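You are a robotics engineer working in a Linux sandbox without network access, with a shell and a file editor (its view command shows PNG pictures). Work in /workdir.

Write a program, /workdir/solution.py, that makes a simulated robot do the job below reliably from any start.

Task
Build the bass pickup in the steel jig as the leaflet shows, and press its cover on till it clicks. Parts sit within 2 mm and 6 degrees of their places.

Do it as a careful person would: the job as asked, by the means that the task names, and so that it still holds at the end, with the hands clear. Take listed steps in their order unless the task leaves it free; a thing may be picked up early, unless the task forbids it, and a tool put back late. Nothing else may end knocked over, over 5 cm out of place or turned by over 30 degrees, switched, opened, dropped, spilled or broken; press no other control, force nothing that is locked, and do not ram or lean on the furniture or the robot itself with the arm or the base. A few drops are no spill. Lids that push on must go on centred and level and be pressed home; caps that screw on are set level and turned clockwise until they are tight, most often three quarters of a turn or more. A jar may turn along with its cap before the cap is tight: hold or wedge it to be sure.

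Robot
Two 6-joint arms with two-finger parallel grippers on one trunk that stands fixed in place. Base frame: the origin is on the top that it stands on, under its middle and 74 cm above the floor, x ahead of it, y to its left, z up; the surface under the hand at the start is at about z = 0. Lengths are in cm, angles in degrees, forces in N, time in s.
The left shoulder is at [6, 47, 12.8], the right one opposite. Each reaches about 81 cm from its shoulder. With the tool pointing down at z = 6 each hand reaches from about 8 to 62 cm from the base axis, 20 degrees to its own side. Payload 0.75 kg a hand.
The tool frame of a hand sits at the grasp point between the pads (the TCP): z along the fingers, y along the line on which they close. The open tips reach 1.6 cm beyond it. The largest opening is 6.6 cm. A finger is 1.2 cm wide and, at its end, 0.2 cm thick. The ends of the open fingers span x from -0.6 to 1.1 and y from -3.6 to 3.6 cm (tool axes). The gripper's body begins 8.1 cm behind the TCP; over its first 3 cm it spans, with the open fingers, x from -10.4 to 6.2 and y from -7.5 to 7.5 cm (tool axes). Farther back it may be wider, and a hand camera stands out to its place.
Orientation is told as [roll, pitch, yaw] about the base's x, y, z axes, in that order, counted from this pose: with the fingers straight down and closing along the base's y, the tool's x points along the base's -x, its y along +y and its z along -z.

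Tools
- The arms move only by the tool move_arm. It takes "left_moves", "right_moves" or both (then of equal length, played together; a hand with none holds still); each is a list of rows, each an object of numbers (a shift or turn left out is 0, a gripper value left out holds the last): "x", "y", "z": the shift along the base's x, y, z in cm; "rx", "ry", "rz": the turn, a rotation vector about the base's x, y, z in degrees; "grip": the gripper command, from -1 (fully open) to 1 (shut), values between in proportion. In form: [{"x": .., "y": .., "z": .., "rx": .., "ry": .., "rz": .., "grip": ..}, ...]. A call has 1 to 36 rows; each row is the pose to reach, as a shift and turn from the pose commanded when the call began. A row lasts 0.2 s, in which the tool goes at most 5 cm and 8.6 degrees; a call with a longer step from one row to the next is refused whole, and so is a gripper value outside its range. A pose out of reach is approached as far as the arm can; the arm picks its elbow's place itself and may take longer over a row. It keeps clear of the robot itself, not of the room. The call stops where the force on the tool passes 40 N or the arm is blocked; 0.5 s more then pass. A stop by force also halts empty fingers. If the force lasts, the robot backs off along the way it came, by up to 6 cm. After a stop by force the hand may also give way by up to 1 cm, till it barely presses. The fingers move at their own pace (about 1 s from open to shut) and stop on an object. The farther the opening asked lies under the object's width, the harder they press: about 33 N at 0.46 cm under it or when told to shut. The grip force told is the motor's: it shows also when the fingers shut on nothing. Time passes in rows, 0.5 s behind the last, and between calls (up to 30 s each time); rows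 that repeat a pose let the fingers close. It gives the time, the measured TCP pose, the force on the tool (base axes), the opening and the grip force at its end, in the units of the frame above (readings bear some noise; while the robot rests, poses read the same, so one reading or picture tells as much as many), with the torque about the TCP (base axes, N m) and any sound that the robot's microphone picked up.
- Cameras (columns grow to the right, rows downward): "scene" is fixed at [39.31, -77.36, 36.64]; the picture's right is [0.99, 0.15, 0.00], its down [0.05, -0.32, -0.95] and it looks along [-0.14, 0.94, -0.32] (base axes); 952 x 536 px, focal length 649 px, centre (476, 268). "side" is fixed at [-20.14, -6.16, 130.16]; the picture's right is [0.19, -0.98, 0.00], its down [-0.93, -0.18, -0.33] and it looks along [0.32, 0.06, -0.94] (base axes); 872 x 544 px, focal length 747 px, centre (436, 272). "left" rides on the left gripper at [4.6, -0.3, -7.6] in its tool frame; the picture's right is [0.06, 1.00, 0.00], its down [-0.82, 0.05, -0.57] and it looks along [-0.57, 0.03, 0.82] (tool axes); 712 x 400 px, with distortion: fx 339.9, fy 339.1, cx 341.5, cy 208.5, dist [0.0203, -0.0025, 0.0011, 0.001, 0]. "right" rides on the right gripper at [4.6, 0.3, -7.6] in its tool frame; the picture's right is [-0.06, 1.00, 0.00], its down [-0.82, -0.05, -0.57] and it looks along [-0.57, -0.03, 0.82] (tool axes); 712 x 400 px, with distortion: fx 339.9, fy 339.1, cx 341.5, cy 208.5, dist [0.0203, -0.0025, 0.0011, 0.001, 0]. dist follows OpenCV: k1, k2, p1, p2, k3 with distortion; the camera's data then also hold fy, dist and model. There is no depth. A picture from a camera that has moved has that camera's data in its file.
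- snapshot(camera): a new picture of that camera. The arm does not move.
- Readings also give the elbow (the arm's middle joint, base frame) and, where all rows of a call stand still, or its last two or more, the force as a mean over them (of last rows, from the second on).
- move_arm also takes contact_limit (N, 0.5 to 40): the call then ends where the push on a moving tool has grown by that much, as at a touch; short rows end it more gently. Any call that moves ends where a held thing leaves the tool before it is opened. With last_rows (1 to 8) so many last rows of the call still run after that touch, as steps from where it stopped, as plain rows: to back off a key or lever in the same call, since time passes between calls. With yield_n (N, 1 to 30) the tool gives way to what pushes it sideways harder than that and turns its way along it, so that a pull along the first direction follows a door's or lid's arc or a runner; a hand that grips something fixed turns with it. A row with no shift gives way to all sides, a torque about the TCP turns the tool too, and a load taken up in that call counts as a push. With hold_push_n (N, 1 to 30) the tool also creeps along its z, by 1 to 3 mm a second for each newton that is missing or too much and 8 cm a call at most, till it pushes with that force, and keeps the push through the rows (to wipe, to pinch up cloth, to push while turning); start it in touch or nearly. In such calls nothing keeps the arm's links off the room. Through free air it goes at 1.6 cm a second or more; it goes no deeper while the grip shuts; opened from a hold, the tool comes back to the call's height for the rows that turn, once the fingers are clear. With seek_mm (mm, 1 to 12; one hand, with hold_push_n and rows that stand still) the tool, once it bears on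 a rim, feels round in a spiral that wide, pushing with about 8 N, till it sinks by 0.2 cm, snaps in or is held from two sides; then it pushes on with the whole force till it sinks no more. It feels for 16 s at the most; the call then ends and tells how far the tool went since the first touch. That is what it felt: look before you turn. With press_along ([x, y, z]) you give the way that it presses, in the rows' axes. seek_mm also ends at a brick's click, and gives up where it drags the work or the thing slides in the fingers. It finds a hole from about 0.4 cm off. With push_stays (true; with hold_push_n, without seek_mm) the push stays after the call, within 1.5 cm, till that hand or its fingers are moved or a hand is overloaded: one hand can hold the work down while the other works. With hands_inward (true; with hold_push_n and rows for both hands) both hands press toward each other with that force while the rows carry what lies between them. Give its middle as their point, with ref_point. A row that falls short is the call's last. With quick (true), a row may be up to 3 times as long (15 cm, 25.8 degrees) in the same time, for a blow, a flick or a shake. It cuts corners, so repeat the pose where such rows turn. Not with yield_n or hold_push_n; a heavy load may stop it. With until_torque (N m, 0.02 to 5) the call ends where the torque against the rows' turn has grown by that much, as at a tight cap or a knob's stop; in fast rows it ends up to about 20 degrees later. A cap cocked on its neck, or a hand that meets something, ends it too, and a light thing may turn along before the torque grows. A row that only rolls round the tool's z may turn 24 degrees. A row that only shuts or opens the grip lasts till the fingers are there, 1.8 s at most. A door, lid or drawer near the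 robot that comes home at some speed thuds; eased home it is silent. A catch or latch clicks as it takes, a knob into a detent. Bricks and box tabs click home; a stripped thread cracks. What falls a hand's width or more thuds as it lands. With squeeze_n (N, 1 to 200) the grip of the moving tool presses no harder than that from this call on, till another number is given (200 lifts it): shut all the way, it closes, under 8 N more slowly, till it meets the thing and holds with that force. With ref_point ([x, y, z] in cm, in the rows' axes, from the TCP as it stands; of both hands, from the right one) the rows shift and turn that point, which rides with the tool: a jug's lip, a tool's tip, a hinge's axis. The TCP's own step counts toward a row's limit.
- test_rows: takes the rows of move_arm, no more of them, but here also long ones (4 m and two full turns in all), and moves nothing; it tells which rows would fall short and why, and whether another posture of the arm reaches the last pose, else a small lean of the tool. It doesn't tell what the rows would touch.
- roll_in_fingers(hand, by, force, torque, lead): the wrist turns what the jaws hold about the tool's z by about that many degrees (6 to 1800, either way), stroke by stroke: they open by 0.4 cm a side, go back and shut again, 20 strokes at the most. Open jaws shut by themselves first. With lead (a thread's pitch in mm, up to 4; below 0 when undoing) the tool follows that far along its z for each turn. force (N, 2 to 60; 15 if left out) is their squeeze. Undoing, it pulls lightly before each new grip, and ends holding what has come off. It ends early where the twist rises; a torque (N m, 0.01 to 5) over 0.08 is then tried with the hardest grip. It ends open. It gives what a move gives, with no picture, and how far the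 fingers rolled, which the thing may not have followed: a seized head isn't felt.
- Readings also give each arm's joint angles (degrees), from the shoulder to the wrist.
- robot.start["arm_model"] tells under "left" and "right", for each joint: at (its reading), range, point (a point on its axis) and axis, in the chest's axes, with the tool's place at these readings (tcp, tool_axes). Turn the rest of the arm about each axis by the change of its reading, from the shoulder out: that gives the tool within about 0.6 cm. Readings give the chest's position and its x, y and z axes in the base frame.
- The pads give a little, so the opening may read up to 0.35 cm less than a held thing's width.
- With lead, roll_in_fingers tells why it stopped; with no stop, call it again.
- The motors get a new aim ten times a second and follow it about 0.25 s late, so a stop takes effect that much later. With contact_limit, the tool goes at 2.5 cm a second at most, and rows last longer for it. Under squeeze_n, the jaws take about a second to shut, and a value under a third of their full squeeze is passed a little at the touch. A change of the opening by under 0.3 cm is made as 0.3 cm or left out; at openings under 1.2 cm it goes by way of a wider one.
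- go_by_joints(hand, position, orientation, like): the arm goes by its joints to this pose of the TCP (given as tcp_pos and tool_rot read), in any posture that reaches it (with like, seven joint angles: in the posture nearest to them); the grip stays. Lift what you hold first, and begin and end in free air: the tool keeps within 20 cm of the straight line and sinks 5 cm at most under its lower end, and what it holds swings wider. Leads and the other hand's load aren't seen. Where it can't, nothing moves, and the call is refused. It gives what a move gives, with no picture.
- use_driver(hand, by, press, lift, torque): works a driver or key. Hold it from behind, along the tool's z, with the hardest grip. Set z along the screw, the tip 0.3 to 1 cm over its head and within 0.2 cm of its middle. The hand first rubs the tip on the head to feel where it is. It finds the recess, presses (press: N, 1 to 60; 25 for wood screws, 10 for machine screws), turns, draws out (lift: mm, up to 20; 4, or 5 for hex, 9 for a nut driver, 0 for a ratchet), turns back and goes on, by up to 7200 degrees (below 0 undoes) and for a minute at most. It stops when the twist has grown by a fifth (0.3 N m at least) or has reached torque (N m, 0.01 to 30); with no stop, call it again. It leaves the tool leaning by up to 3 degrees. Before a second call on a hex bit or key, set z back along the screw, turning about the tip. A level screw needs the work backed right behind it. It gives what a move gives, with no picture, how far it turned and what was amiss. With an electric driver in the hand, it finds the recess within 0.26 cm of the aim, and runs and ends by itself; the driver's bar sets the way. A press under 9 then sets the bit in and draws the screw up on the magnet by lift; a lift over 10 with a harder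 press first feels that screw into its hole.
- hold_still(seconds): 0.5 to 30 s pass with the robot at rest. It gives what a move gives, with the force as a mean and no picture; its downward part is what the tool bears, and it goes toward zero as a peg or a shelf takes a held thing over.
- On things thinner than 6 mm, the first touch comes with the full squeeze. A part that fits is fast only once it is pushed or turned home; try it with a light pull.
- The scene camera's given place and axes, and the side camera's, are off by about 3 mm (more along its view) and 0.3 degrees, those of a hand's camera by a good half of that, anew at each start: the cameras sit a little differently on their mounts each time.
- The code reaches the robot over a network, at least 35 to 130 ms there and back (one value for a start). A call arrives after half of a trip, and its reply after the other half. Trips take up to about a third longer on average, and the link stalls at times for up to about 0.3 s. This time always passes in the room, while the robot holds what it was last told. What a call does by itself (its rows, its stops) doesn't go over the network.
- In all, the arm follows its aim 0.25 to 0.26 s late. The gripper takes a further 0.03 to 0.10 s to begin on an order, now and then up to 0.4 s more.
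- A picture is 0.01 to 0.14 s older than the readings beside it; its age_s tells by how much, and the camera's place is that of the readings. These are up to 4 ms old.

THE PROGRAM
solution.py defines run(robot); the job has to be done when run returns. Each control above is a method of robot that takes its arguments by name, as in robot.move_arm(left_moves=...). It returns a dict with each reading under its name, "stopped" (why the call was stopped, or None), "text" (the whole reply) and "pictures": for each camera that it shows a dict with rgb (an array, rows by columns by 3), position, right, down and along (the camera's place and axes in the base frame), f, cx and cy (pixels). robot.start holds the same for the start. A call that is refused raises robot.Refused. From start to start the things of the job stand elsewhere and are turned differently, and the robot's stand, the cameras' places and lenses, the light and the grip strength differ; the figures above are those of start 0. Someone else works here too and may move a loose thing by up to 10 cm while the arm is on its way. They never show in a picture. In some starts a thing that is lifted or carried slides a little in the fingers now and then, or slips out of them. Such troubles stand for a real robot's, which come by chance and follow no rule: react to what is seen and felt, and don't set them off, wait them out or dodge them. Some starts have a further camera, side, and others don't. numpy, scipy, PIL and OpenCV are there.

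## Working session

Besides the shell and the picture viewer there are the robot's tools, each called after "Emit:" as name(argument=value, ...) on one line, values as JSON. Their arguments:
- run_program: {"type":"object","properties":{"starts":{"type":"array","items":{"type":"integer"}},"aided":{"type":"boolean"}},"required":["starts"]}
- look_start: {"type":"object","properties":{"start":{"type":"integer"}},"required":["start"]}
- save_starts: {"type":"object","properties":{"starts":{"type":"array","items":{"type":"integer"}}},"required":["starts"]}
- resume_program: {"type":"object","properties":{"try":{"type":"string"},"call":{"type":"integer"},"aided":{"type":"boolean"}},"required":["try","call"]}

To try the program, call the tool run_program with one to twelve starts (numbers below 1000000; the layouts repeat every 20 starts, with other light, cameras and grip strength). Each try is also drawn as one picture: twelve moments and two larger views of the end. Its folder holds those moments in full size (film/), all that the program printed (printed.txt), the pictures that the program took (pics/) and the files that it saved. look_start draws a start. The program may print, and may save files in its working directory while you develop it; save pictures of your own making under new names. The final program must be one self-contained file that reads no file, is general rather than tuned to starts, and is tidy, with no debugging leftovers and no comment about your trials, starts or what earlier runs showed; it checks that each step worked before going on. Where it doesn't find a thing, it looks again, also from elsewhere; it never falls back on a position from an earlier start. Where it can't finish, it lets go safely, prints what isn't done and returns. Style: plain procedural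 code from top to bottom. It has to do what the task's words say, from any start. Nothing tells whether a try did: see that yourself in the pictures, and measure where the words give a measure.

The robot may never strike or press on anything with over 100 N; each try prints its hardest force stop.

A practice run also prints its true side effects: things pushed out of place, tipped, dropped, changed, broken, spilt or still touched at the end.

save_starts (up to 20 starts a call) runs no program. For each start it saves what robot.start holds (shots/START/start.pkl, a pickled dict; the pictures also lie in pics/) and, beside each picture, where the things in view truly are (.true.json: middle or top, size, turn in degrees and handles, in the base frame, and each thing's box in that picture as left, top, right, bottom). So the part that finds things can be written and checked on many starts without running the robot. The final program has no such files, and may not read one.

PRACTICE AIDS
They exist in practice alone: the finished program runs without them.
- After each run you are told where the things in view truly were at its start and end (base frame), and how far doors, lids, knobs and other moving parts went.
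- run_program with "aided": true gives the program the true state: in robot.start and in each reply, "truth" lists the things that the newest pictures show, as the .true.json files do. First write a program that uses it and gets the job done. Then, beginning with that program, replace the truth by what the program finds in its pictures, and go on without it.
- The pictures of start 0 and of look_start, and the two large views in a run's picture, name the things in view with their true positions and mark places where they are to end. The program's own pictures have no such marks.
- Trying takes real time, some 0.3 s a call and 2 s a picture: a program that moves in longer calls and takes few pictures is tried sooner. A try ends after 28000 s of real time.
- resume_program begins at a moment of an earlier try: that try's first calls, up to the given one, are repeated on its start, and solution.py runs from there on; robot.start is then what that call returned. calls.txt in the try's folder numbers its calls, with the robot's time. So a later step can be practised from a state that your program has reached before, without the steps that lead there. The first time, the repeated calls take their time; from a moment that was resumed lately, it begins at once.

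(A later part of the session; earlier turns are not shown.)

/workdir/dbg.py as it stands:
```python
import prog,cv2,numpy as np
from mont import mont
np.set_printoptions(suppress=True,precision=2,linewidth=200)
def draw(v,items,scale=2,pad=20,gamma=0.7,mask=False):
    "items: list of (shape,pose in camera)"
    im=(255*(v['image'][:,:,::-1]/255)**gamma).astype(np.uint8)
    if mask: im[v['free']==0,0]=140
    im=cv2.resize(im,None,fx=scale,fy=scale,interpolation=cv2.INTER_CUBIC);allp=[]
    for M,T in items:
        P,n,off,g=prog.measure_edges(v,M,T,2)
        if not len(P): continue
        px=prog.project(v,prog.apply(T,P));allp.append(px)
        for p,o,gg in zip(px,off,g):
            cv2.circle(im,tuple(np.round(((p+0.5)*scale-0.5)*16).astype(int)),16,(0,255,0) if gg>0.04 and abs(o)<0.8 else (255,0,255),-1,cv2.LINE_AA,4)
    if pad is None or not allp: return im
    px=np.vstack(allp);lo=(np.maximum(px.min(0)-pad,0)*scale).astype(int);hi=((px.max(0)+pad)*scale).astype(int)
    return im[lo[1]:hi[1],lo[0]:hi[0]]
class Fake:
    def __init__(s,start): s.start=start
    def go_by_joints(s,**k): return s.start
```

```bash
cd /workdir; cat parts/p7*; cat lg.py
```

```text
# ---------------------------------------------------------------- taking and putting down

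def outline(kind, pose):
    return apply(pose, block_corners(np.array(block(0, 0, SIZE[kind][0] / 2, SIZE[kind][1] / 2, 0, SIZE[kind][2]))))


def holds(hand, kind):
    return -0.45 < read_opening(hand) - SIZE[kind][1] < 0.3


def turned_about(pose, pivot, axis, angles):
    return pose @ shift(*pivot) @ turn(axis, np.array(angles)) @ shift(*-np.array(pivot))


def see_again(view, thing):
    """Refits a loose thing in a close view. Returns how far it is from where it was taken to be."""
    kind, camera, before = thing["kind"], camera_pose(view), middle_of(thing)
    top = (0, 0, 0.475 if kind == "lying pole" else SIZE[kind][2])
    poses = turned_about(invert(camera) @ thing["pose"], top, 0, (0, -15, 15, -30, 30) if kind == "coil" else (0,))
    lean = thing.get("lean", {"bar": 0.02, "pole": 0.02, "lying pole": 0.02}.get(kind, 0.1))
    match = locate(view, MODELS[kind], poses, [0.5, 0.5, 0.35, lean, lean, 0.01 if kind == "pole" else 0.08],
                   int(300 / poses[0][2, 3]), 2 * len(poses), top)
    if match["share"] < 0.55 or match["count"] < 0.3 * len(MODELS[kind]["edges"]):
        return np.inf
    update(thing, camera @ match["pose"], spread_of(view, kind, match))
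    return np.linalg.norm(middle_of(thing) - before)


def rest_on_level(thing):
    """A pole's height is hard to see, but it rests either on the table or on a board."""
    height, spread = thing["pose"][2, 3], thing["spread"]
    if "pole" in thing["kind"] and height < BOARD + 0.6:
        gain = spread[:3, 2] / (spread[2, 2] + 0.1 ** 2)
        thing["pose"] = thing["pose"] @ shift(*gain * ((BOARD if height > BOARD / 2 else 0) - height))


def approach(thing, seat):
    """Goes to a thing and looks at it from closer and closer. Returns the hand, grasp and opening for it."""
    kept, sure = None, False
    for _ in range(7):
        hand, grasp, opening = plan_grasp(thing, seat, kept)
        tool = thing["pose"] @ grasp
        near = kept and kept[0] == hand and np.linalg.norm(to_twist(invert(kept[1]) @ tool) * [1, 1, 1, 5, 5, 5]) < 2.5
        if near and sure:
            return hand, grasp, opening
        if near:
            glide(hand, thing["pose"] @ shift(z=1.8) @ grasp, max(opening, 3.4))
        else:
            take_turn(hand)
            travel(hand, shift(z=6) @ tool, WIDEST)
        view = look(hand)
        change = see_again(view, thing)
        if change > 2:
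            break
        if near:
            rest_on_level(thing)
        else:
            notice([view], skip=thing)
        kept, sure = (hand, tool), near and change < 0.4
    forget(thing)
    look_about(middle_of(thing))
    raise Trouble("the %s is not where it was" % thing["kind"])


def pick_up(thing, seat):
    """Takes a thing. What is held is noted as the hand, the kind of part and the tool's pose in its frame."""
    kind = thing["kind"]
    hand, grasp, opening = approach(thing, seat)
    set_opening(hand, opening, 2)
    glide(hand, thing["pose"] @ shift(z=0.7) @ grasp)
    glide(hand, thing["pose"] @ grasp, pace=0.5)
    settle(hand, thing["pose"] @ grasp, PINCH, 0.09, 0.1, 3)
    reached = invert(thing["pose"]) @ tool_now(hand)
    reached = reached @ shift(y=(invert(reached) @ grasp)[1, 3])
    forget(thing)
    state["held"] = hand, kind, turn(2, np.degrees(np.arctan2(grasp[0, 1], grasp[1, 1]))) @ reached
    set_opening(hand, 0)
    if not holds(hand, kind):
        raise Trouble("the fingers missed the %s" % kind)


def let_go(gap):
    hand, kind, _ = state.pop("held")
    set_opening(hand, min(max(SIZE[kind][1], read_opening(hand)) + gap, WIDEST))
    glide(hand, shift(z=3.5) @ tool_now(hand))


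def put_down(*later_grasps):
    """Sets what is held on a clear patch of the table."""
    hand, kind, grasp = state["held"]
    place = clear_place(hand, kind, (grasp, *later_grasps))
    travel(hand, shift(z=1.2) @ place @ grasp, load=outline(kind, invert(grasp)))
    glide(hand, shift(z=-0.05) @ place @ grasp, pace=0.35)
    settle(hand, place @ grasp, invert(grasp)[:3, 3], 0.3, 0.12, 2)
    if not holds(hand, kind):
        raise Trouble("the %s slipped out of the fingers" % kind)
    let_go(0.8)
    state["things"].append({"kind": kind, "pose": place, "spread": np.diag([0.4, 0.4, 0.1, 0.02, 0.02, 0.1]) ** 2, "merit": 1})


def stand_up():
    """Stands a pole that was taken lying. If the hand could not lean far enough for that, lays it where it can."""
    hand, kind, grasp = state["held"]
    if tilt(grasp @ TOOL_DOWN) > STANDING_PITCH - 6:
        state["held"] = hand, "pole", shift(z=0.9) @ turn(1, -90) @ shift(z=-0.475) @ grasp
        put_down()
    else:
        put_down(grasp_pose(kind, 0, 0, STANDING_PITCH, 0))


def choose(kind, seat):
    """The surest loose part of this kind that a hand can take. Looks over the table again while there is none."""
    for attempt in range(4):
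        if attempt:
            state["things"] = [thing for thing in state["things"] if kind not in thing["kind"] or "lean" in thing]
            search(kind, attempt)
        known = [thing for thing in state["things"] if kind in thing["kind"]]
        for thing in sorted(known, key=lambda thing: (thing["kind"] != kind, -thing["merit"])):
            try:
                plan_grasp(thing, seat)
                return thing
            except Trouble as trouble:
                print(trouble)
                for other in state["things"]:
                    if kind not in other["kind"] and np.linalg.norm(middle_of(other) - middle_of(thing)) < 6:
                        forget(other)
    return None


def free_hand():
    """After some trouble: puts down what is still held, or looks for what was lost."""
    if "held" in state:
        hand, kind, _ = state["held"]
        if holds(hand, kind):
            put_down()
        else:
            place = tool_now(hand)[:3, 3]
            let_go(GAP_TO_TAKE)
            look_about(place)


# ---------------------------------------------------------------- building

ENTRY = {"plate": 0.25, "bar": 0.38, "coil": 0.75, "pole": 1.3, "cover": 2.1}
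ORDER = ("plate", "bar", "coil", "pole", "cover")


def moved_model(shape, pose):
    edges = shape["edges"]
    corners = [apply(pose, block_corners(box)) for box in shape["blocks"]]
    return model([np.c_[apply(pose, edges[:, :3]), edges[:, 3:6] @ pose[:3, :3].T, edges[:, 6:]]],
                 [[*points.min(0), *points.max(0)] for points in corners])


def work_model(jig=True, parts=True):
    """The edges of the jig, of the parts built into it, or of both."""
    shapes = [MODELS["jig"]] + [moved_model(MODELS[kind], seat_of(kind, number)) for kind, number in state["built"]]
    edges = np.vstack([shape["edges"] for shape in shapes[0 if jig else 1:None if parts else 1]])
    return model([edges[edges[:, 2] > 1.95]], np.vstack([shape["blocks"] for shape in shapes]))


def see_work(view, kind, pose):
    """The work's pose in the camera's frame, leaving out a part whose pose there is given."""
    view, expected = without(view, [outline(kind, pose)], 5), invert(camera_pose(view)) @ jig_pose()
    match = track(view, work_model(), [expected], [0.2, 0.2, 0.1, 0.006, 0.006, 0.01], 14)
    if match["share"] < 0.35 or match["count"] < 15:
        raise Trouble("the work in the jig cannot be made out")
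    if state["built"]:
        close = fit(view, work_model(jig=False), match["pose"], [0.05, 0.05, 0.02, 0.002, 0.002, 0.008], reaches=(3, 2, 2))
        if close["count"] > 20 and close["share"] > 0.5:
            return close["pose"]
    return match["pose"]


def see_held(view):
    """Measures anew how the held part sits in the fingers."""
    hand, kind, grasp = state["held"]
    pinch, mount = apply(grasp, [PINCH])[0], camera_mount(hand)
    if kind == "pole":
        shape, pitches, doubt = HELD_POLE, (0, -10, 10, -20, 20, -32, 32), [0.2, 0.03, 0.12, 0.02, 0.06, 0.005]
    else:
        shape, pitches, doubt = MODELS[kind], (0, -7, 7, -14, 14), [0.25, 0.05, 0.15, 0.05, 0.06, 0.03]
    match = track(view, shape, turned_about(invert(grasp @ mount), pinch, 1, pitches), doubt, 20, pinch)
    if match["share"] < 0.5:
        raise Trouble("the %s cannot be made out in the fingers" % kind)
    state["held"] = hand, kind, invert(mount @ match["pose"])


def pole_has_shifted(view):
    hand, _, grasp = state["held"]
    expected, top = invert(grasp @ camera_mount(hand)), (0, 0, 1.8)
    match = fit(view, POLE_TOP, expected, [0.1, 0.03, 0.03, 0.01, 0.01, 0.005], top, (4, 3, 2))
    return match["share"] < 0.4 or np.linalg.norm(apply(match["pose"], [top]) - apply(expected, [top])) > 0.1


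def take_aim(seat, measure, wary=False):
    """Looks at the held part and its seat. Returns the work's pose and the part's miss, sideways and upward."""
    hand, kind, _ = state["held"]
    view = look(hand)
    if not holds(hand, kind):
        raise Trouble("the %s slipped out of the fingers" % kind)
    if measure:
        see_held(view)
    part = invert(state["held"][2] @ camera_mount(hand))
    work = see_work(view, kind, part)
    miss = to_twist(invert(work @ seat) @ part)
    sideways = np.hypot(*miss[:2]) + abs(miss[5]) * max(SIZE[kind][0] - 1, 0) / 2
    return camera_pose(view) @ work, np.inf if wary and pole_has_shifted(view) else sideways, miss[2]


def release_height(seat):
    """How far over its seat the held part is when the opening fingers just have room."""
    _, kind, grasp = state["held"]
    lifts = np.arange(0, 1.1, 0.04)
    free = room_around(shift(z=lifts) @ jig_pose() @ seat @ grasp, SIZE[kind][1] + GAP_TO_LET_GO) > 0.1
    if not free.any() or lifts[np.argmax(free)] > ENTRY[kind] + 0.15:
        raise Trouble("the %s is held so that the fingers have no room" % kind)
    return lifts[np.argmax(free)]


def first_stop(seat):
    """The tool's pose for a first look: over the seat or, for a pole, with the jig's bright steel behind it."""
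    hand, kind, grasp = state["held"]
    part = shift(z=ENTRY[kind] + 1.2) @ seat
    if kind == "pole":
        middle, eye = part[:3, 3] + [0, 0, 0.9], (part @ grasp @ camera_mount(hand))[:3, 3]
        behind = eye + (middle - eye) * (eye[2] - 2) / (eye[2] - middle[2])
        aside = shift(y=np.sign(seat[1, 3]) * 3.5 - behind[1]) @ part
        if reachable(joints_for(hand, jig_pose() @ aside @ grasp)):
            part = aside
    return jig_pose() @ part @ grasp


def insert(seat):
    """Lines the held part up by what the camera shows, lowers it into its seat and lets go."""
    hand, kind, grasp = state["held"]
    entry, measure = ENTRY[kind], kind != "pole"
    seat = seat @ plan_placing(hand, kind, grasp, jig_pose() @ seat)[1]
    travel(hand, first_stop(seat), load=outline(kind, invert(grasp)))
    for attempt in range(6):
        work, sideways, height = take_aim(seat, True)
        lift, wary = release_height(seat), kind == "pole" and attempt < 3
        for step in range(5):
            if sideways == np.inf or (sideways < 0.05 + 0.01 * step and height < entry + 0.4):
                break
            grasp = state["held"][2]
            hover = shift(z=entry + 0.2) @ work @ seat @ grasp
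            if sideways > 0.3 or abs(height - entry - 0.2) > 0.3:
                glide(hand, hover, pace=0.6)
            settle(hand, hover, invert(grasp)[:3, 3], upright=0.12, tries=5)
            work, sideways, height = take_aim(seat, measure, wary)
        if sideways < 0.12:
            glide(hand, shift(z=max(lift, entry - 0.55)) @ work @ seat @ state["held"][2], pace=0.3)
            work, sideways, height = take_aim(seat, measure, wary)
            if (height < entry - 0.27 and sideways < 0.22) or \
                    (lift > entry - 0.45 and height < entry + 0.1 and sideways < 0.09 + 0.01 * attempt):
                if height > lift + 0.2 and height < entry - 0.27:
                    glide(hand, shift(z=lift - height) @ tool_now(hand), pace=0.35)
                let_go(GAP_TO_LET_GO)
                return
        glide(hand, shift(z=max(entry + 0.7 - height, 0.3)) @ tool_now(hand), pace=0.6)
        if kind == "pole":
            glide(hand, first_stop(seat))
    raise Trouble("the %s does not go into its seat" % kind)


def see_seated(view, kind, seat):
    """The pose of a part at or near its seat, in the seat's frame, or None if it does not show there."""
    work = see_work(view, kind, invert(camera_pose(view)) @ jig_pose() @ seat)
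    top = (0, 0, SIZE[kind][2])
    shape = model([MODELS[kind]["edges"]], np.vstack([MODELS[kind]["blocks"], moved_model(work_model(), invert(seat))["blocks"]]))
    if kind == "pole":
        match = fit(view, shape, work @ seat, [0.02, 0.02, 0.3, 0.01, 0.01, 0.01], top, (3, 2, 2))
        if match["share"] < 0.6:
            poses = work @ seat @ shift(z=np.array([0.6, 1.2]))
            match = locate(view, shape, poses, [0.5, 0.5, 0.3, 0.15, 0.15, 0.01], 30, 4, top)
    else:
        match = track(view, shape, [work @ seat], [0.3, 0.3, 0.3, 0.06, 0.06, 0.06], 20, top)
    return invert(work @ seat) @ match["pose"] if match["share"] > 0.55 else None


def sits_well(kind, error):
    """Whether every end of a part is close to where it belongs."""
    ends = np.array([[x * SIZE[kind][0] / 2, y * SIZE[kind][1] / 2, SIZE[kind][2]] for x, y in ((1, 0), (-1, 0), (0, 1), (0, -1))])
    miss = apply(error, ends) - ends
    return abs(miss[:, :2]).max() < 0.2 and miss[:, 2].max() < {"cover": 0.6, "pole": 0.3}.get(kind, 0.2)


def measure_offset(view):
    """Measures how the built parts sit in the play of the jig's pocket."""
    jig = track(view, work_model(parts=False), [invert(camera_pose(view)) @ jig_pose()], [0.2, 0.2, 0.1, 0.006, 0.006, 0.01], 14)
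    parts = fit(view, work_model(jig=False), jig["pose"], [0.1, 0.1, 0.01, 0.001, 0.001, 0.02], reaches=(4, 3, 2, 2))
    if min(jig["share"], parts["share"]) > 0.55:
        change = invert(jig["pose"]) @ parts["pose"]
        state["offset"] = shift(*change[:2, 3]) @ turn(2, heading(change)) @ state["offset"]


def inspect(kind, number):
    """Checks the part that was just let go. One that sits badly is listed as a loose thing again."""
    hand, seat = state["working"], seat_of(kind, number)
    set_opening(hand, WIDEST)
    view = look(hand)
    error = see_seated(view, kind, seat)
    if error is None:
        look_about(jig_pose()[:3, 3])
        raise Trouble("the %s is not in its seat" % kind)
    if not sits_well(kind, error):
        state["things"].append({"kind": kind, "pose": jig_pose() @ seat @ error, "merit": 2, "lean": 0.1,
                                "spread": np.diag([0.2, 0.2, 0.2, 0.1, 0.1, 0.05]) ** 2})
        raise Trouble("the %s sits badly" % kind)
    if kind == "plate":
        state["offset"] = shift(*error[:2, 3]) @ turn(2, heading(error))
    state["built"].append((kind, number))
    measure_offset(view)


def fit_part(kind, number):
    """Takes a loose part of this kind and puts it in its seat. Returns whether that worked."""
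    for _ in range(12):
        seat = seat_of(kind, number)
        try:
            free_hand()
            thing = choose(kind, jig_pose() @ seat)
            if thing is None:
                return False
            pick_up(thing, jig_pose() @ seat)
            if thing["kind"] == "lying pole":
                stand_up()
            else:
                insert(seat)
                inspect(kind, number)
                return True
        except Trouble as trouble:
            print(trouble)
    return False


def press_cover():
    """Presses on the middle of the cover with the shut fingertips. Returns whether it clicked."""
    seat = seat_of("cover", 0)
    spin, pitch = grid([0, 180, 90, 270], [0, -8, 8, -16, 16, -24, 24])
    presses = shift(z=SIZE["cover"][2]) @ turn(2, spin) @ turn(1, pitch) @ TOOL_DOWN @ shift(*-PINCH)
    tools = jig_pose() @ seat @ presses
    cost = (pitch / 12) ** 2 + 0.5 * (spin % 180 > 0) + crowding_cost(room_around(shift(z=1) @ tools, 0))
    costs = {hand: cost + posture_cost(hand, tools) + 0.4 * (hand != state["working"]) for hand in SIDE}
    hand = min(costs, key=lambda hand: costs[hand].min())
    best = costs[hand].argmin()
    take_turn(hand)
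    for force in (14, 22, 30):
        travel(hand, shift(z=3) @ tools[best], WIDEST)
        view = look(hand)
        cover = track(view, MODELS["cover"], [invert(camera_pose(view)) @ jig_pose() @ seat], [0.3, 0.3, 0.3, 0.03, 0.03, 0.03], 20)
        set_opening(hand, 0)
        glide(hand, shift(z=0.1) @ camera_pose(view) @ cover["pose"] @ presses[best], pace=0.6)
        state["reply"] = state["robot"].move_arm(**{hand + "_moves": [{"z": 0}] * 20}, hold_push_n=force)
        clicked = "click" in state["reply"]["text"].lower()
        back_off(hand)
        if clicked:
            return True
    return False


def run(robot):
    wake(robot)
    steps = [(kind, number) for kind in ORDER for number in range(NEEDED[kind])]
    try:
        survey()
        if all(fit_part(kind, number) for kind, number in steps) and press_cover():
            print("The pickup is built and its cover has clicked home.")
        else:
            print("Not done:", ", ".join("%s %d" % (kind, number + 1) for kind, number in steps[len(state["built"]):]) or "the click")
        free_hand()
    except Trouble as trouble:
        print("Not done:", trouble)
    park(state["working"])
import sys;sys.path.insert(0,'/workdir')
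import pickle,glob,cv2,numpy as np,prog
from dbg import *
def getlog(run,s): return pickle.load(open(glob.glob(f'/workdir/runs/{int(run):03d}_start{s}')[0]+'/log.pkl','rb'))
def restore(e):
    import copy
    st,ar=copy.deepcopy(e['state']);prog.state.clear();prog.state.update(st);prog.arms.clear();prog.arms.update(ar)
def view(e,keepstate=False):
    if not keepstate: restore(e)
    return prog.make_view(e['hand'],dict(e['pic'],rgb=cv2.imdecode(e['pic']['png'],1)),e['opening'])
def shp(s): return prog.MODELS[s] if isinstance(s,str) else s
if __name__=='__main__':
    # lg.py RUN START SCALE[:x0:y0:x1:y1] k...
    L=getlog(sys.argv[1],sys.argv[2]);ks=[int(k) for k in sys.argv[4:]];a=sys.argv[3].split(':');sc=float(a[0])
    x0,y0,x1,y1=[int(int(v)*sc) for v in (a[1:] or (0,0,712,400))]
    ims=[draw(view(L[k]),[(shp(f[1]),f[2]) for f in L[k]['fits']],scale=sc,pad=None)[y0:y1,x0:x1] for k in ks]
    mont(ims,max(1,int(1600/(x1-x0))),'/workdir/tmp/v.png',1,ks)
```

```bash
cd /workdir; ls runs/022_start9; wc runs/022_start*/log.txt; grep -v "settle mm" runs/022_start9/log.txt | cut -c1-230 | head -150
```

```text
calls.txt
ck_118.pkl
ck_370.pkl
ck_547.pkl
ck_583.pkl
ck_64.pkl
ck_728.pkl
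ck_775.pkl
ck_797.pkl
ck_820.pkl
ck_850.pkl
film
film.png
log.pkl
log.txt
pics
printed.txt
solution.py
   455   8487  43154 runs/022_start0/log.txt
   418   8226  43118 runs/022_start10/log.txt
  1172  22615 113536 runs/022_start3/log.txt
  1189  22687 114343 runs/022_start9/log.txt
  3234  62015 314151 total
 120 #64 v23 survey jig [24.67 -1.9  90.29] leaflet [ 42.8 -23.8  20.5] [(array([26.59, 18.69]), 1, array([12.55,  8.57])), (array([ 26.87, -22.38]), 0, array([12.5,  8.5]))] [7, 7] co[ 29.7 -20.3   2.3]0.94 pl[31.7 25.5  1.4]0.84
 120 #64 v23 PART plate 0
 137 #67 v24   again 0.09 plate [31.72 25.45  1.46] sh 0.86/177 | est-true [-0.5  0.2  0. ] tilt 0/0
 141 #69 v25   again 0.03 plate [31.71 25.42  1.48] sh 0.90/177 | est-true [-0.5  0.1  0.1] tilt 1/0
 149 #74 v25  picked left w 4.54 pinch [-3.94 -0.    0.57] axis [ 0. -0. -1.] q [  38.   13.  114.   -1.   52. -147.]
 157 #77 v26    held mm [-0.4 -0.2  0. ] deg [-0.   0.  -0.3] sh 0.98/167 pinch [-3.91 -0.    0.56] w 4.54
 157 #77 v26   aim side 0.11 h 1.07 work [-0.6 -0.4  0.5] sh 0.87/60 | est-true [-0.3  0.1  0. ] tilt 0/0 F [-1.0, 2.5, -1.3]
 157 #77 v26    lift 0.00
 165 #84 v27    held mm [-0. -0. -0.] deg [-0.1  0.  -0. ] sh 0.99/167 pinch [-3.91 -0.    0.56] w 4.54
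 165 #84 v27   aim side 0.02 h 0.42 work [-0.8 -0.5  0.5] sh 0.97/61 | est-true [-0.3  0.1  0. ] tilt 1/1 F [-3.2, 5.5, -1.2]
 167 #86 v28    held mm [0. 0. 0.] deg [ 0.  -0.1 -0. ] sh 0.96/167 pinch [-3.91 -0.    0.56] w 4.54
 167 #86 v28   aim side 0.15 h 0.13 work [-0.6 -0.3  1. ] sh 0.86/66 | est-true [-0.3  0.1  0.1] tilt 0/0 F [0.4, 0.1, 0.9]
 170 #88 v29    held mm [-0. -0. -0.] deg [ 0. -0.  0.] sh 0.99/167 pinch [-3.91 -0.    0.56] w 4.54
 170 #88 v29   aim side 0.15 h 0.77 work [-1.1 -0.3  0.4] sh 0.95/62 | est-true [-0.4  0.1  0.1] tilt 1/1 F [-1.5, 4.0, -1.9]
 170 #88 v29    lift 0.00
 178 #95 v30    held mm [0. 0. 0.] deg [-0.  0. -0.] sh 0.98/167 pinch [-3.91 -0.    0.56] w 4.54
 178 #95 v30   aim side 0.17 h 0.38 work [-0.6 -0.5  0.5] sh 0.93/72 | est-true [-0.4  0.1  0.1] tilt 0/1 F [-1.0, 2.4, -0.2]
 182 #99 v31    held mm [ 0.  0. -0.] deg [-0. -0. -0.] sh 0.92/167 pinch [-3.91 -0.    0.57] w 4.54
 182 #99 v31   aim side 0.11 h 0.35 work [-0.6 -0.5  0.6] sh 0.85/71 | est-true [-0.3  0.1  0.1] tilt 0/1 F [3.0, -7.6, -0.1]
 182 #100 v32    held mm [-0. -0.  0.] deg [ 0.  0. -0.] sh 0.93/167 pinch [-3.91 -0.01  0.57] w 4.54
 182 #100 v32   aim side 0.10 h 0.35 work [-0.5 -0.5  0.5] sh 0.86/71 | est-true [-0.3  0.   0.1] tilt 0/1 F [3.0, -7.6, -0.1]
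 182 #101 v33    held mm [-0.1 -0.   0.1] deg [-0.  0.  0.] sh 0.92/167 pinch [-3.9  -0.    0.56] w 4.54
 182 #101 v33   aim side 0.09 h 0.35 work [-0.6 -0.6  0.6] sh 0.85/71 | est-true [-0.3  0.1  0.1] tilt 0/1 F [3.0, -7.6, -0.1]
 182 #102 v34    held mm [0. 0. 0.] deg [0. 0. 0.] sh 0.93/167 pinch [-3.9  -0.    0.56] w 4.54
 182 #102 v34   aim side 0.09 h 0.35 work [-0.6 -0.6  0.6] sh 0.86/71 | est-true [-0.3  0.   0.1] tilt 0/1 F [3.0, -7.6, -0.1]
 185 #104 v35    held mm [0.1 0.  0.5] deg [-0.1 -1.1  0.1] sh 0.98/167 pinch [-3.9  -0.    0.58] w 4.54
 185 #104 v35   aim side 0.12 h 0.03 work [-0.4 -0.4  0.6] sh 0.84/61 | est-true [-0.3  0.1  0. ] tilt 1/1 F [4.4, -10.5, 4.2]
 187 #106 v36    held mm [-0.1 -0.   0.1] deg [-0.1  0.1 -0. ] sh 0.99/167 pinch [-3.9  -0.    0.57] w 4.54
 187 #106 v36   aim side 0.07 h 0.59 work [-0.7 -0.5  0.5] sh 0.88/72 | est-true [-0.3  0.1  0.1] tilt 0/0 F [-4.0, 8.7, -2.8]
 187 #106 v36    lift 0.00
 194 #112 v37    held mm [ 0. -0. -0.] deg [0. 0. 0.] sh 0.99/167 pinch [-3.9  -0.    0.57] w 4.54
 194 #112 v37   aim side 0.03 h 0.39 work [-0.5 -0.5  0.6] sh 0.88/71 | est-true [-0.3  0.1  0.1] tilt 0/0 F [-0.2, 0.4, -1.1]
 197 #114 v38    held mm [ 0.1  0.  -0.1] deg [ 0.  -0.1  0. ] sh 0.97/167 pinch [-3.91 -0.    0.58] w 4.54
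 197 #114 v38   aim side 0.02 h 0.01 work [-0.5 -0.4  0.5] sh 0.88/59 | est-true [-0.3  0.1  0. ] tilt 0/0 F [-0.1, -1.7, 0.1]
 202 #118 v39  seated plate mm [ 0.4 -0.3  0.8] deg [-0.4 -0.2 -0. ] sh 0.94/177 | est-true [-0.3  0.1  0.1] tilt 0/0
 202 #118 v39  offset mm [-0.  -0.3  0. ] deg [ 0.   0.  -0.2]
 202 #118 v39 PART bar 0
 211 #122 v40   again 0.13 bar [21.34 18.6   1.87] sh 0.89/54 | est-true [-0.5  0.1 -0.1] tilt 0/0
 215 #124 v41   again 0.09 bar [21.32 18.59  1.96] sh 0.94/54 | est-true [-0.5  0.1 -0. ] tilt 0/0
 222 #128 v41  picked left w 1.08 pinch [-0.03 -0.    0.36] axis [-0. -0. -1.] q [ 62.   5. 123.  -1.  50. 152.]
 227 #130 v42    held mm [-0.2 -0.   0.6] deg [-0.2  0.1 -0.6] sh 1.00/37 pinch [-0.01 -0.    0.29] w 1.08
 227 #130 v42   aim side 0.11 h 1.39 work [0.1 0.8 1.1] sh 0.85/97 | est-true [-0.3  0.1  0.1] tilt 0/0 F [1.6, -4.3, 0.6]
 227 #130 v42    lift 0.20
 231 #133 v43    held mm [-0.  -0.   0.2] deg [-0.4  0.2  0.1] sh 0.97/38 pinch [-0.01  0.    0.27] w 1.08
 231 #133 v43   aim side 0.11 h 0.55 work [0.1 0.9 0.9] sh 0.82/93 | est-true [-0.4  0.1  0.1] tilt 1/0 F [-0.2, 1.4, -0.3]
 231 #134 v44    held mm [-0.   0.   0.1] deg [ 0.   0.1 -0. ] sh 1.00/38 pinch [-0.01  0.    0.26] w 1.08
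 231 #134 v44   aim side 0.11 h 0.56 work [0.  0.9 0.9] sh 0.83/93 | est-true [-0.4  0.1  0.1] tilt 1/0 F [-0.2, 1.4, -0.3]
 231 #135 v45    held mm [ 0.  -0.  -0.1] deg [-0.2  0.   0. ] sh 1.00/38 pinch [-0.01  0.    0.27] w 1.08
 231 #135 v45   aim side 0.10 h 0.55 work [-0.   0.9  0.9] sh 0.86/93 | est-true [-0.4  0.1  0.1] tilt 1/0 F [-0.2, 1.4, -0.3]
 231 #136 v46    held mm [ 0.  -0.  -0.1] deg [-0.1 -0.2 -0. ] sh 1.00/38 pinch [-0.01  0.    0.28] w 1.08
 231 #136 v46   aim side 0.11 h 0.54 work [0.1 0.9 0.9] sh 0.82/93 | est-true [-0.4  0.1  0.1] tilt 1/0 F [-0.2, 1.4, -0.3]
 231 #137 v47    held mm [0. 0. 0.] deg [-0.  0.  0.] sh 1.00/38 pinch [-0.01  0.    0.28] w 1.08
 231 #137 v47   aim side 0.11 h 0.54 work [0.  0.9 0.9] sh 0.82/93 | est-true [-0.4  0.1  0.1] tilt 1/0 F [-0.2, 1.4, -0.3]
 235 #139 v48    held mm [-0.1  0.   0.2] deg [ 0.2  0.2 -0.1] sh 1.00/38 pinch [-0.    0.01  0.26] w 1.08
 235 #139 v48   aim side 0.13 h 0.24 work [0.1 0.9 0.8] sh 0.56/92 | est-true [-0.3  0.1  0.1] tilt 0/1 F [-4.6, 10.6, -2.0]
 237 #141 v49    held mm [ 0.1  0.  -0.2] deg [ 0.  -0.1  0.1] sh 1.00/37 pinch [-0.01  0.    0.28] w 1.08
 237 #141 v49   aim side 0.16 h 0.77 work [-0.1  0.6  0.8] sh 0.51/98 | est-true [-0.4  0.1  0.1] tilt 0/1 F [1.2, -2.5, 0.2]
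 237 #141 v49    lift 0.24
 240 #144 v50    held mm [-0.1  0.   0.2] deg [0.1 0.3 0. ] sh 0.97/38 pinch [-0.    0.    0.26] w 1.08
 240 #144 v50   aim side 0.11 h 0.50 work [-0.1  0.8  0.9] sh 0.56/86 | est-true [-0.3  0.   0.1] tilt 0/1 F [0.4, -0.1, 0.4]
 242 #146 v51    held mm [-0.  0. -0.] deg [ 0. -0. -0.] sh 0.97/38 pinch [-0.    0.    0.26] w 1.08
 242 #146 v51   aim side 0.10 h 0.57 work [0.7 0.6 0.3] sh 0.58/87 | est-true [-0.3  0.1  0.1] tilt 0/1 F [-0.3, 3.6, -1.8]
 243 #148 v52    held mm [ 0.1 -0.  -0.1] deg [-0.1 -0.2 -0. ] sh 0.97/38 pinch [-0.01  0.    0.27] w 1.08
 243 #148 v52   aim side 0.14 h 0.54 work [0.  0.6 0.9] sh 0.60/92 | est-true [-0.4  0.1  0.1] tilt 0/1 F [-2.6, 10.9, -2.4]
 250 #154 v53    held mm [-0.   0.   0.1] deg [0.  0.1 0. ] sh 0.97/38 pinch [-0.01  0.    0.27] w 1.08
 250 #154 v53   aim side 0.19 h 0.48 work [-0.1  0.8  0.9] sh 0.54/97 | est-true [-0.3  0.   0.1] tilt 0/0 F [-4.5, 11.9, -2.1]
 256 #160 v54    held mm [ 0.2  0.  -0.5] deg [-0.1 -0.6  0.1] sh 0.95/38 pinch [-0.02 -0.    0.32] w 1.08
 256 #160 v54   aim side 0.17 h 0.60 work [0.8 0.8 0.6] sh 0.62/91 | est-true [-0.3  0.1  0.1] tilt 0/0 F [3.8, -8.2, 1.2]
 258 #162 v55    held mm [-0.  -0.   0.1] deg [-0.  -0.1 -0.1] sh 1.00/38 pinch [-0.02  0.    0.31] w 1.08
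 258 #162 v55   aim side 0.24 h 0.88 work [1.  0.7 0.3] sh 0.65/90 | est-true [-0.3  0.1  0.1] tilt 1/0 F [1.7, -1.5, -1.4]
 258 #162 v55    lift 0.20
 267 #169 v56    held mm [-0.1  0.   0.3] deg [ 0.2  0.3 -0. ] sh 1.00/38 pinch [-0.01 -0.    0.29] w 1.08
 267 #169 v56   aim side 0.13 h 0.70 work [0.4 0.5 0.6] sh 0.56/93 | est-true [-0.3  0.1  0.1] tilt 0/1 F [-4.3, 13.3, -3.1]
 273 #175 v57    held mm [-0.   0.   0.1] deg [0.1 0.2 0. ] sh 1.00/38 pinch [-0.01 -0.    0.27] w 1.08
 273 #175 v57   aim side 0.13 h 0.61 work [0.2 0.7 0.6] sh 0.59/92 | est-true [-0.4  0.1  0.1] tilt 1/0 F [-0.3, 0.4, -2.4]
 278 #179 v58    held mm [-0.  0.  0.] deg [ 0.1  0.  -0. ] sh 0.97/38 pinch [-0.01 -0.    0.27] w 1.08
 278 #179 v58   aim side 0.12 h 0.65 work [0.  0.9 0.9] sh 0.56/87 | est-true [-0.3  0.   0.1] tilt 0/0 F [-4.3, 11.2, -2.8]
 284 #185 v59    held mm [-0.   0.   0.1] deg [-0.   0.2  0. ] sh 0.97/38 pinch [-0.01 -0.    0.26] w 1.08
 284 #185 v59   aim side 0.12 h 0.61 work [-0.1  0.7  0.9] sh 0.57/86 | est-true [-0.3  0.   0.1] tilt 0/0 F [-3.1, 5.9, -1.1]
 286 #188 v60    held mm [ 0.  0. -0.] deg [ 0.2 -0.1  0. ] sh 1.00/38 pinch [-0.01 -0.    0.27] w 1.08
 286 #188 v60   aim side 0.12 h 0.56 work [-0.1  0.8  0.7] sh 0.56/91 | est-true [-0.4  0.1  0.1] tilt 0/0 F [-1.4, 3.6, -1.4]
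 289 #190 v61    held mm [ 0.   0.  -0.1] deg [-0.  -0.1 -0. ] sh 0.95/38 pinch [-0.01 -0.    0.28] w 1.08
 289 #190 v61   aim side 0.11 h 1.25 work [0.5 0.6 0.4] sh 0.68/99 | est-true [-0.3  0.1  0.1] tilt 0/0 F [-4.7, 13.2, -3.3]
 289 #190 v61    lift 0.24
 294 #194 v62    held mm [ 0. -0.  0.] deg [-0.   0.1 -0. ] sh 0.97/38 pinch [-0.01 -0.    0.27] w 1.08
 294 #194 v62   aim side 0.15 h 0.40 work [-0.1  0.9  0.9] sh 0.57/91 | est-true [-0.4  0.1  0.1] tilt 0/0 F [2.7, -6.0, 2.1]
 298 #199 v63    held mm [-0.1  0.   0.2] deg [0.1 0.2 0. ] sh 0.97/38 pinch [-0.   -0.    0.26] w 1.08
 298 #199 v63   aim side 0.15 h 0.59 work [-0.   0.8  0.8] sh 0.57/92 | est-true [-0.3  0.1  0.1] tilt 0/0 F [-2.7, 9.6, -1.1]
 298 #200 v64    held mm [ 0.  -0.  -0.1] deg [-0.  -0.1 -0. ] sh 1.00/38 pinch [-0.   -0.    0.26] w 1.08
 298 #200 v64   aim side 0.15 h 0.58 work [-0.1  0.8  0.8] sh 0.59/92 | est-true [-0.3  0.1  0.1] tilt 0/0 F [-2.7, 9.6, -1.1]
 298 #201 v65    held mm [ 0.  0. -0.] deg [0.1 0.  0. ] sh 0.97/38 pinch [-0.01 -0.    0.26] w 1.08
 298 #201 v65   aim side 0.15 h 0.59 work [0.1 0.8 0.8] sh 0.58/92 | est-true [-0.3  0.1  0.1] tilt 0/0 F [-2.7, 9.6, -1.1]
 298 #202 v66    held mm [-0.   0.   0.1] deg [0.1 0.1 0. ] sh 0.97/38 pinch [-0.   -0.    0.26] w 1.08
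 298 #202 v66   aim side 0.10 h 0.60 work [0.6 1.6 0.7] sh 0.58/92 | est-true [-0.3  0.1  0.1] tilt 0/0 F [-2.7, 9.6, -1.1]
 302 #204 v67    held mm [-0.1 -0.   0.3] deg [-0.4  0.4 -0.1] sh 0.97/35 pinch [ 0.01 -0.    0.23] w 1.08
 302 #204 v67   aim side 0.15 h 0.25 work [0.8 0.9 0.3] sh 0.64/97 | est-true [-0.4  0.1  0.1] tilt 1/0 F [4.9, -11.5, 3.7]
 304 #206 v68    held mm [ 0.2  0.  -0.4] deg [ 0.1 -0.6  0.1] sh 0.97/38 pinch [-0.01 -0.    0.27] w 1.08
 304 #206 v68   aim side 0.34 h 0.69 work [-0.3  0.6  0.8] sh 0.57/103 | est-true [-0.4  0.1  0.1] tilt 1/1 F [0.6, -0.9, -1.5]
 304 #206 v68    lift 0.24
 312 #213 v69    held mm [ 0.1 -0.1 -0.3] deg [-0.2 -0.4  0.1] sh 0.97/38 pinch [-0.01 -0.    0.3 ] w 1.08
 312 #213 v69   aim side 0.03 h 0.57 work [0.2 0.7 0.8] sh 0.57/88 | est-true [-0.4  0.1  0.1] tilt 0/0 F [0.6, -1.9, 0.5]
 314 #215 v70    held mm [0.  0.  0.1] deg [-0.   0.  -0.1] sh 1.00/38 pinch [-0.01 -0.    0.29] w 1.08
 314 #215 v70   aim side 0.21 h 0.28 work [0.6 0.8 0.4] sh 0.62/95 | est-true [-0.3  0.1  0. ] tilt 1/1 F [4.5, -9.8, 1.6]
 316 #217 v71    held mm [-0.1  0.   0.1] deg [ 0.1  0.3 -0. ] sh 1.00/38 pinch [-0.01 -0.    0.28] w 1.08
 316 #217 v71   aim side 0.23 h 1.11 work [0.2 0.7 0.7] sh 0.63/95 | est-true [-0.4  0.1  0.1] tilt 1/1 F [-4.3, 12.0, -3.3]
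 316 #217 v71    lift 0.24
 324 #223 v72    held mm [-0.  -0.   0.1] deg [-0.   0.1  0.1] sh 1.00/38 pinch [-0.01 -0.    0.27] w 1.08
 324 #223 v72   aim side 0.15 h 0.56 work [0.3 0.8 0.9] sh 0.57/92 | est-true [-0.3  0.1  0. ] tilt 0/0 F [-4.6, 13.7, -2.6]
 330 #229 v73    held mm [ 0.1 -0.  -0.3] deg [ 0.1 -0.3  0.1] sh 0.97/38 pinch [-0.02  0.    0.3 ] w 1.08
 330 #229 v73   aim side 0.18 h 0.57 work [0.  0.7 0.7] sh 0.59/91 | est-true [-0.4  0.1  0. ] tilt 0/0 F [-3.5, 9.2, -2.8]
 332 #232 v74    held mm [-0.1  0.   0.3] deg [ 0.2  0.3 -0.1] sh 1.00/38 pinch [-0.   -0.    0.27] w 1.08
 332 #232 v74   aim side 0.14 h 0.64 work [-0.4  0.7  0.9] sh 0.62/92 | est-true [-0.4  0.1  0.1] tilt 0/0 F [1.3, -3.1, 0.6]
 338 #238 v75    held mm [ 0.   0.  -0.1] deg [ 0.1 -0.   0. ] sh 1.00/38 pinch [-0.   -0.    0.28] w 1.08
 338 #238 v75   aim side 0.14 h 0.70 work [0.1 0.7 1.2] sh 0.62/92 | est-true [-0.4  0.1  0.1] tilt 0/0 F [-5.1, 14.2, -3.0]
 345 #244 v76    held mm [ 0.1  0.  -0. ] deg [ 0.1 -0.   0. ] sh 1.00/38 pinch [-0.01 -0.    0.28] w 1.08
 345 #244 v76   aim side 0.19 h 0.60 work [-0.5  0.7  0.6] sh 0.64/91 | est-true [-0.4  0.1  0.1] tilt 0/0 F [-0.3, -1.8, 0.9]
 347 #245 v76 TROUBLE in insert the bar does not go into its seat
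 347 #245 v76  place bar [35.  0.] 0
 365 #253 v77   again 0.14 bar [35.11 -0.08  0.41] sh 0.93/54 | est-true [-0.4  0.2  0. ] tilt 0/0
 368 #255 v78   again 0.06 bar [35.12 -0.1   0.47] sh 0.89/54 | est-true [-0.4  0.2  0.1] tilt 0/0
 380 #262 v78  picked left w 1.08 pinch [-0.08  0.01  0.31] axis [-0.  0. -1.] q [59. 48. 55. -1. 75. 58.]
 387 #265 v79    held mm [-0.5  0.1  0.4] deg [-0.1 -0.1 -0.2] sh 1.00/38 pinch [-0.02 -0.    0.27] w 1.08
 387 #265 v79   aim side 0.12 h 1.56 work [-0.2  0.7  0.7] sh 0.58/89 | est-true [-0.3  0.1  0.1] tilt 0/1 F [0.5, 0.9, 0.4]
 387 #265 v79    lift 0.24
 396 #272 v80    held mm [-0.1 -0.   0.2] deg [-0.1  0.3  0. ] sh 1.00/38 pinch [-0.02  0.    0.24] w 1.08
 396 #272 v80   aim side 0.08 h 0.55 work [0.1 0.8 0.8] sh 0.56/92 | est-true [-0.3  0.1  0.1] tilt 0/1 F [1.8, -6.5, 0.7]
 401 #277 v81    held mm [0. 0. 0.] deg [ 0.1 -0.1  0. ] sh 0.97/38 pinch [-0.02  0.    0.24] w 1.08
 401 #277 v81   aim side 0.13 h 0.60 work [0.7 0.6 0.4] sh 0.60/93 | est-true [-0.4  0.   0.1] tilt 0/1 F [-1.2, 6.8, -2.4]
 401 #278 v82    held mm [ 0.  0. -0.] deg [-0. -0. -0.] sh 1.00/38 pinch [-0.02  0.    0.24] w 1.08
 401 #278 v82   aim side 0.13 h 0.60 work [0.6 0.5 0.5] sh 0.58/93 | est-true [-0.4  0.   0.1] tilt 0/1 F [-1.2, 6.8, -2.4]
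 404 #281 v83    held mm [-0.1 -0.   0.1] deg [-0.2  0.2 -0. ] sh 1.00/38 pinch [-0.01  0.    0.23] w 1.08
 404 #281 v83   aim side 0.08 h 0.58 work [0.6 0.7 0.4] sh 0.64/92 | est-true [-0.3  0.   0.1] tilt 0/1 F [-0.8, 1.1, -0.7]
 406 #283 v84    held mm [ 0. -0.  0.] deg [-0.  -0.1  0. ] sh 0.97/38 pinch [-0.02  0.    0.23] w 1.08
 406 #283 v84   aim side 0.10 h 0.20 work [0.1 0.8 0.8] sh 0.62/92 | est-true [-0.4  0.1  0.1] tilt 0/1 F [1.1, -2.7, 2.6]
 409 #285 v85    held mm [-0.  -0.  -0.1] deg [-0.2 -0.  -0. ] sh 0.97/38 pinch [-0.02  0.01  0.24] w 1.08
 409 #285 v85   aim side 0.21 h 1.01 work [-0.2  0.8  1. ] sh 0.62/98 | est-true [-0.3  0.1  0.1] tilt 1/1 F [-0.6, 3.0, -0.8]
 409 #285 v85    lift 0.28
 413 #289 v86    held mm [-0.   0.   0.1] deg [0.1 0.  0.1] sh 1.00/38 pinch [-0.01  0.01  0.23] w 1.08
 413 #289 v86   aim side 0.13 h 0.58 work [0.1 0.7 0.9] sh 0.58/93 | est-true [-0.4  0.1  0.1] tilt 0/1 F [-1.2, 1.9, -1.0]
 415 #291 v87    held mm [ 0. -0.  0.] deg [-0.1  0.1 -0. ] sh 0.97/38 pinch [-0.01  0.01  0.23] w 1.08
 415 #291 v87   aim side 0.11 h 0.60 work [0.2 0.8 0.8] sh 0.64/88 | est-true [-0.4  0.1  0.1] tilt 0/1 F [-1.9, 0.6, -2.3]
 415 #292 v88    held mm [-0. -0. -0.] deg [ 0.  -0.1 -0. ] sh 0.97/38 pinch [-0.01  0.01  0.23] w 1.08
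 415 #292 v88   aim side 0.12 h 0.59 work [0.1 0.8 0.7] sh 0.61/92 | est-true [-0.4  0.1  0.1] tilt 0/1 F [-1.9, 0.6, -2.3]
 415 #293 v89    held mm [ 0. -0. -0.] deg [-0.1 -0.1 -0. ] sh 1.00/38 pinch [-0.01  0.01  0.23] w 1.08
 415 #293 v89   aim side 0.12 h 0.59 work [0.2 0.8 0.8] sh 0.62/88 | est-true [-0.4  0.1  0.1] tilt 0/1 F [-1.9, 0.6, -2.3]
 415 #294 v90    held mm [0. 0. 0.] deg [ 0.3 -0.   0. ] sh 1.00/38 pinch [-0.01  0.    0.23] w 1.08
 415 #294 v90   aim side 0.12 h 0.60 work [0.1 0.8 0.7] sh 0.65/89 | est-true [-0.4  0.1  0.1] tilt 0/1 F [-1.9, 0.6, -2.3]
 418 #296 v91    held mm [ 0.   0.  -0.1] deg [ 0.1 -0.1 -0. ] sh 0.97/38 pinch [-0.01  0.    0.24] w 1.08
 418 #296 v91   aim side 0.19 h 0.99 work [0.  0.7 0.9] sh 0.63/95 | est-true [-0.4  0.   0.1] tilt 1/1 F [-0.2, -1.8, 0.2]
 418 #296 v91    lift 0.28
```

```bash
cd /workdir; grep PUSH runs/022_start10/log.txt | cut -c1-1500; sed -n 268,284p parts/p3_vision.py
```

```text
1301 #765 v216 PUSH 14 ['stopped', 'text', 'time', 'left_tcp_pos', 'left_tool_rot', 'left_force', 'left_mean force', 'left_ft_torque', 'left_gripper_width', 'left_grip_force', 'left_joint angles', 'left_elbow', 'right_tcp_pos', 'right_tool_rot', 'right_force', 'right_mean force', 'right_ft_torque', 'right_gripper_width', 'right_grip_force', 'right_joint angles', 'right_elbow', "left joints allow a turn about the tool's z of", 'chest position', 'chest axes', 'truth', 'pictures'] time: 1305.5 / left_tcp_pos: [35.26, 8.26, 6.04] / left_tool_rot: [-1.3, 0.5, 89.3] / left_force: [-0.3, -0.7, 17.9] / left_mean force: [-0.08, -0.37, 16.03] / left_ft_torque: [0.37, 0.21, 0.01] / left_gripper_width: 0.0 / left_grip_force: 23.7 / left_joint angles: [53.2, 29.3, 0.0, 80.3, -0.7, 69.2, 142.8] / left_elbow: [17.91, 31.11, 36.11] / right_tcp_pos: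 [20.09, -40.58, 21.81] / right_tool_rot: [1.4, 20.0, 1.1] / right_force: [1.5, 1.1, 0.7] / right_mean force: [1.2, 0.89, 0.07] / right_ft_torque: [0.11, -0.14, -0.02] / right_gripper_width: 6.59 / right_grip_force: 0.1 / right_joint angles: [16.1, -26.7, 0.0, 120.0, 6.7, 105.7, 15.9] / right_elbow: [-1.79, -49.3, 42.3] / left joints allow a turn about the tool's z of: [310.0, -30.0] / chest position: [-0.0, 0.0, 12.79] / chest axes: [[1.0, 0.0, 0.0002], [0.0, 1.0, 0.0], [-0.0002, 0.0, 1.0]]
1314 #772 v217 PUSH 22 ['stopped', 'text', 'time', 'left_tcp_pos', 'left_tool_rot', 'left_force', 'left_mean force', 'left_ft_torque', 'left_gripper_width', 'left_grip_force', 'left_joint angles', 'left_elbow', 'right_tcp_pos', 'right_tool_rot', 'right_force', 'right_mean force', 'right_ft_torque', 'right_gripper_width', 'right_grip_force', 'right_joint angles', 'right_elbow', "left joints allow a turn about the tool's z of", 'chest position', 'chest axes', 'heard', 'truth', 'pictures'] time: 1319.1 / left_tcp_pos: [35.16, 8.13, 5.91] / left_tool_rot: [-1.5, 0.8, 89.3] / left_force: [-2.7, 4.2, 25.7] / left_mean force: [-1.92, 2.83, 22.35] / left_ft_torque: [0.47, 0.36, 0.04] / left_gripper_width: 0.0 / left_grip_force: 24.2 / left_joint angles: [53.4, 29.2, 0.0, 80.6, -0.7, 68.6, 143.0] / left_elbow: [17.79, 31.11, 36.11] / right_tcp_pos: [20.09, -40.6, 21.79] / right_tool_rot: [1.4, 20.1, 1.1] / right_force: [-0.1, -0.2, 0.8] / right_mean force: [0.73, 0.37, -0.09] / right_ft_torque: [0.0, -0.04, 0.01] / right_gripper_width: 6.59 / right_grip_force: 0.1 / right_joint angles: [16.1, -26.7, 0.0, 120.0, 6.7, 105.7, 15.9] / right_elbow: [-1.79, -49.3, 42.3] / left joints allow a turn about the tool's z of: [310.0, -30.0] / chest position: [-0.0, 0.0, 12.79] / chest axes: [[1.0, 0.0, 0.0003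], [0.0, 1.0, 0.0001], [-0.0003, -0.0001, 1.0]] / heard: snap
1329 #779 v218 PUSH 30 ['stopped', 'text', 'time', 'left_tcp_pos', 'left_tool_rot', 'left_force', 'left_mean force', 'left_ft_torque', 'left_gripper_width', 'left_grip_force', 'left_joint angles', 'left_elbow', 'right_tcp_pos', 'right_tool_rot', 'right_force', 'right_mean force', 'right_ft_torque', 'right_gripper_width', 'right_grip_force', 'right_joint angles', 'right_elbow', "left joints allow a turn about the tool's z of", 'chest position', 'chest axes', 'truth', 'pictures'] time: 1333.8 / left_tcp_pos: [35.12, 8.14, 5.92] / left_tool_rot: [-1.6, 0.9, 89.3] / left_force: [-9.0, 9.2, 34.5] / left_mean force: [-5.7, 6.69, 29.69] / left_ft_torque: [0.68, 0.41, -0.04] / left_gripper_width: 0.0 / left_grip_force: 23.3 / left_joint angles: [53.4, 29.1, 0.0, 80.9, -0.8, 68.3, 143.0] / left_elbow: [17.8, 31.09, 36.08] / right_tcp_pos: [20.08, -40.61, 21.8] / right_tool_rot: [1.4, 20.1, 1.0] / right_force: [0.9, 0.6, -0.3] / right_mean force: [0.47, 0.03, -0.25] / right_ft_torque: [-0.01, -0.01, 0.0] / right_gripper_width: 6.59 / right_grip_force: 0.1 / right_joint angles: [16.1, -26.7, 0.0, 120.0, 6.7, 105.8, 16.0] / right_elbow: [-1.79, -49.3, 42.3] / left joints allow a turn about the tool's z of: [310.0, -30.0] / chest position: [-0.0, 0.0, 12.79] / chest axes: [[1.0, 0.0, 0.0004], [0.0, 1.0, 0.0001], [-0.0004, -0.0001, 1.0]]
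        score = score.astype(np.float32).reshape(len(steps), -1)
        peaks = np.flatnonzero(score == cv2.dilate(score, np.ones((5, 5))))
        for k in peaks[np.argsort(-score.ravel()[peaks])[:2]]:
            sideways = np.append(offsets[k] / view["focal"] * pose[2, 3], 0)
            found.append((score.ravel()[k], shift(*sideways) @ pose))
    return [pose for _, pose in sorted(found, key=lambda entry: -entry[0])[:count]]


def merit(match):
    return match["share"] * match["count"] / (match["count"] + 10)


def locate(view, shape, poses, doubt, radius, count=4, pivot=(0, 0, 0)):
    """The best fit of a shape near any of some guessed poses."""
    return max((fit(view, shape, pose, doubt, pivot, (4, 3, 2, 2))
                for pose in slide(view, shape, poses, radius, count)), key=merit)
```

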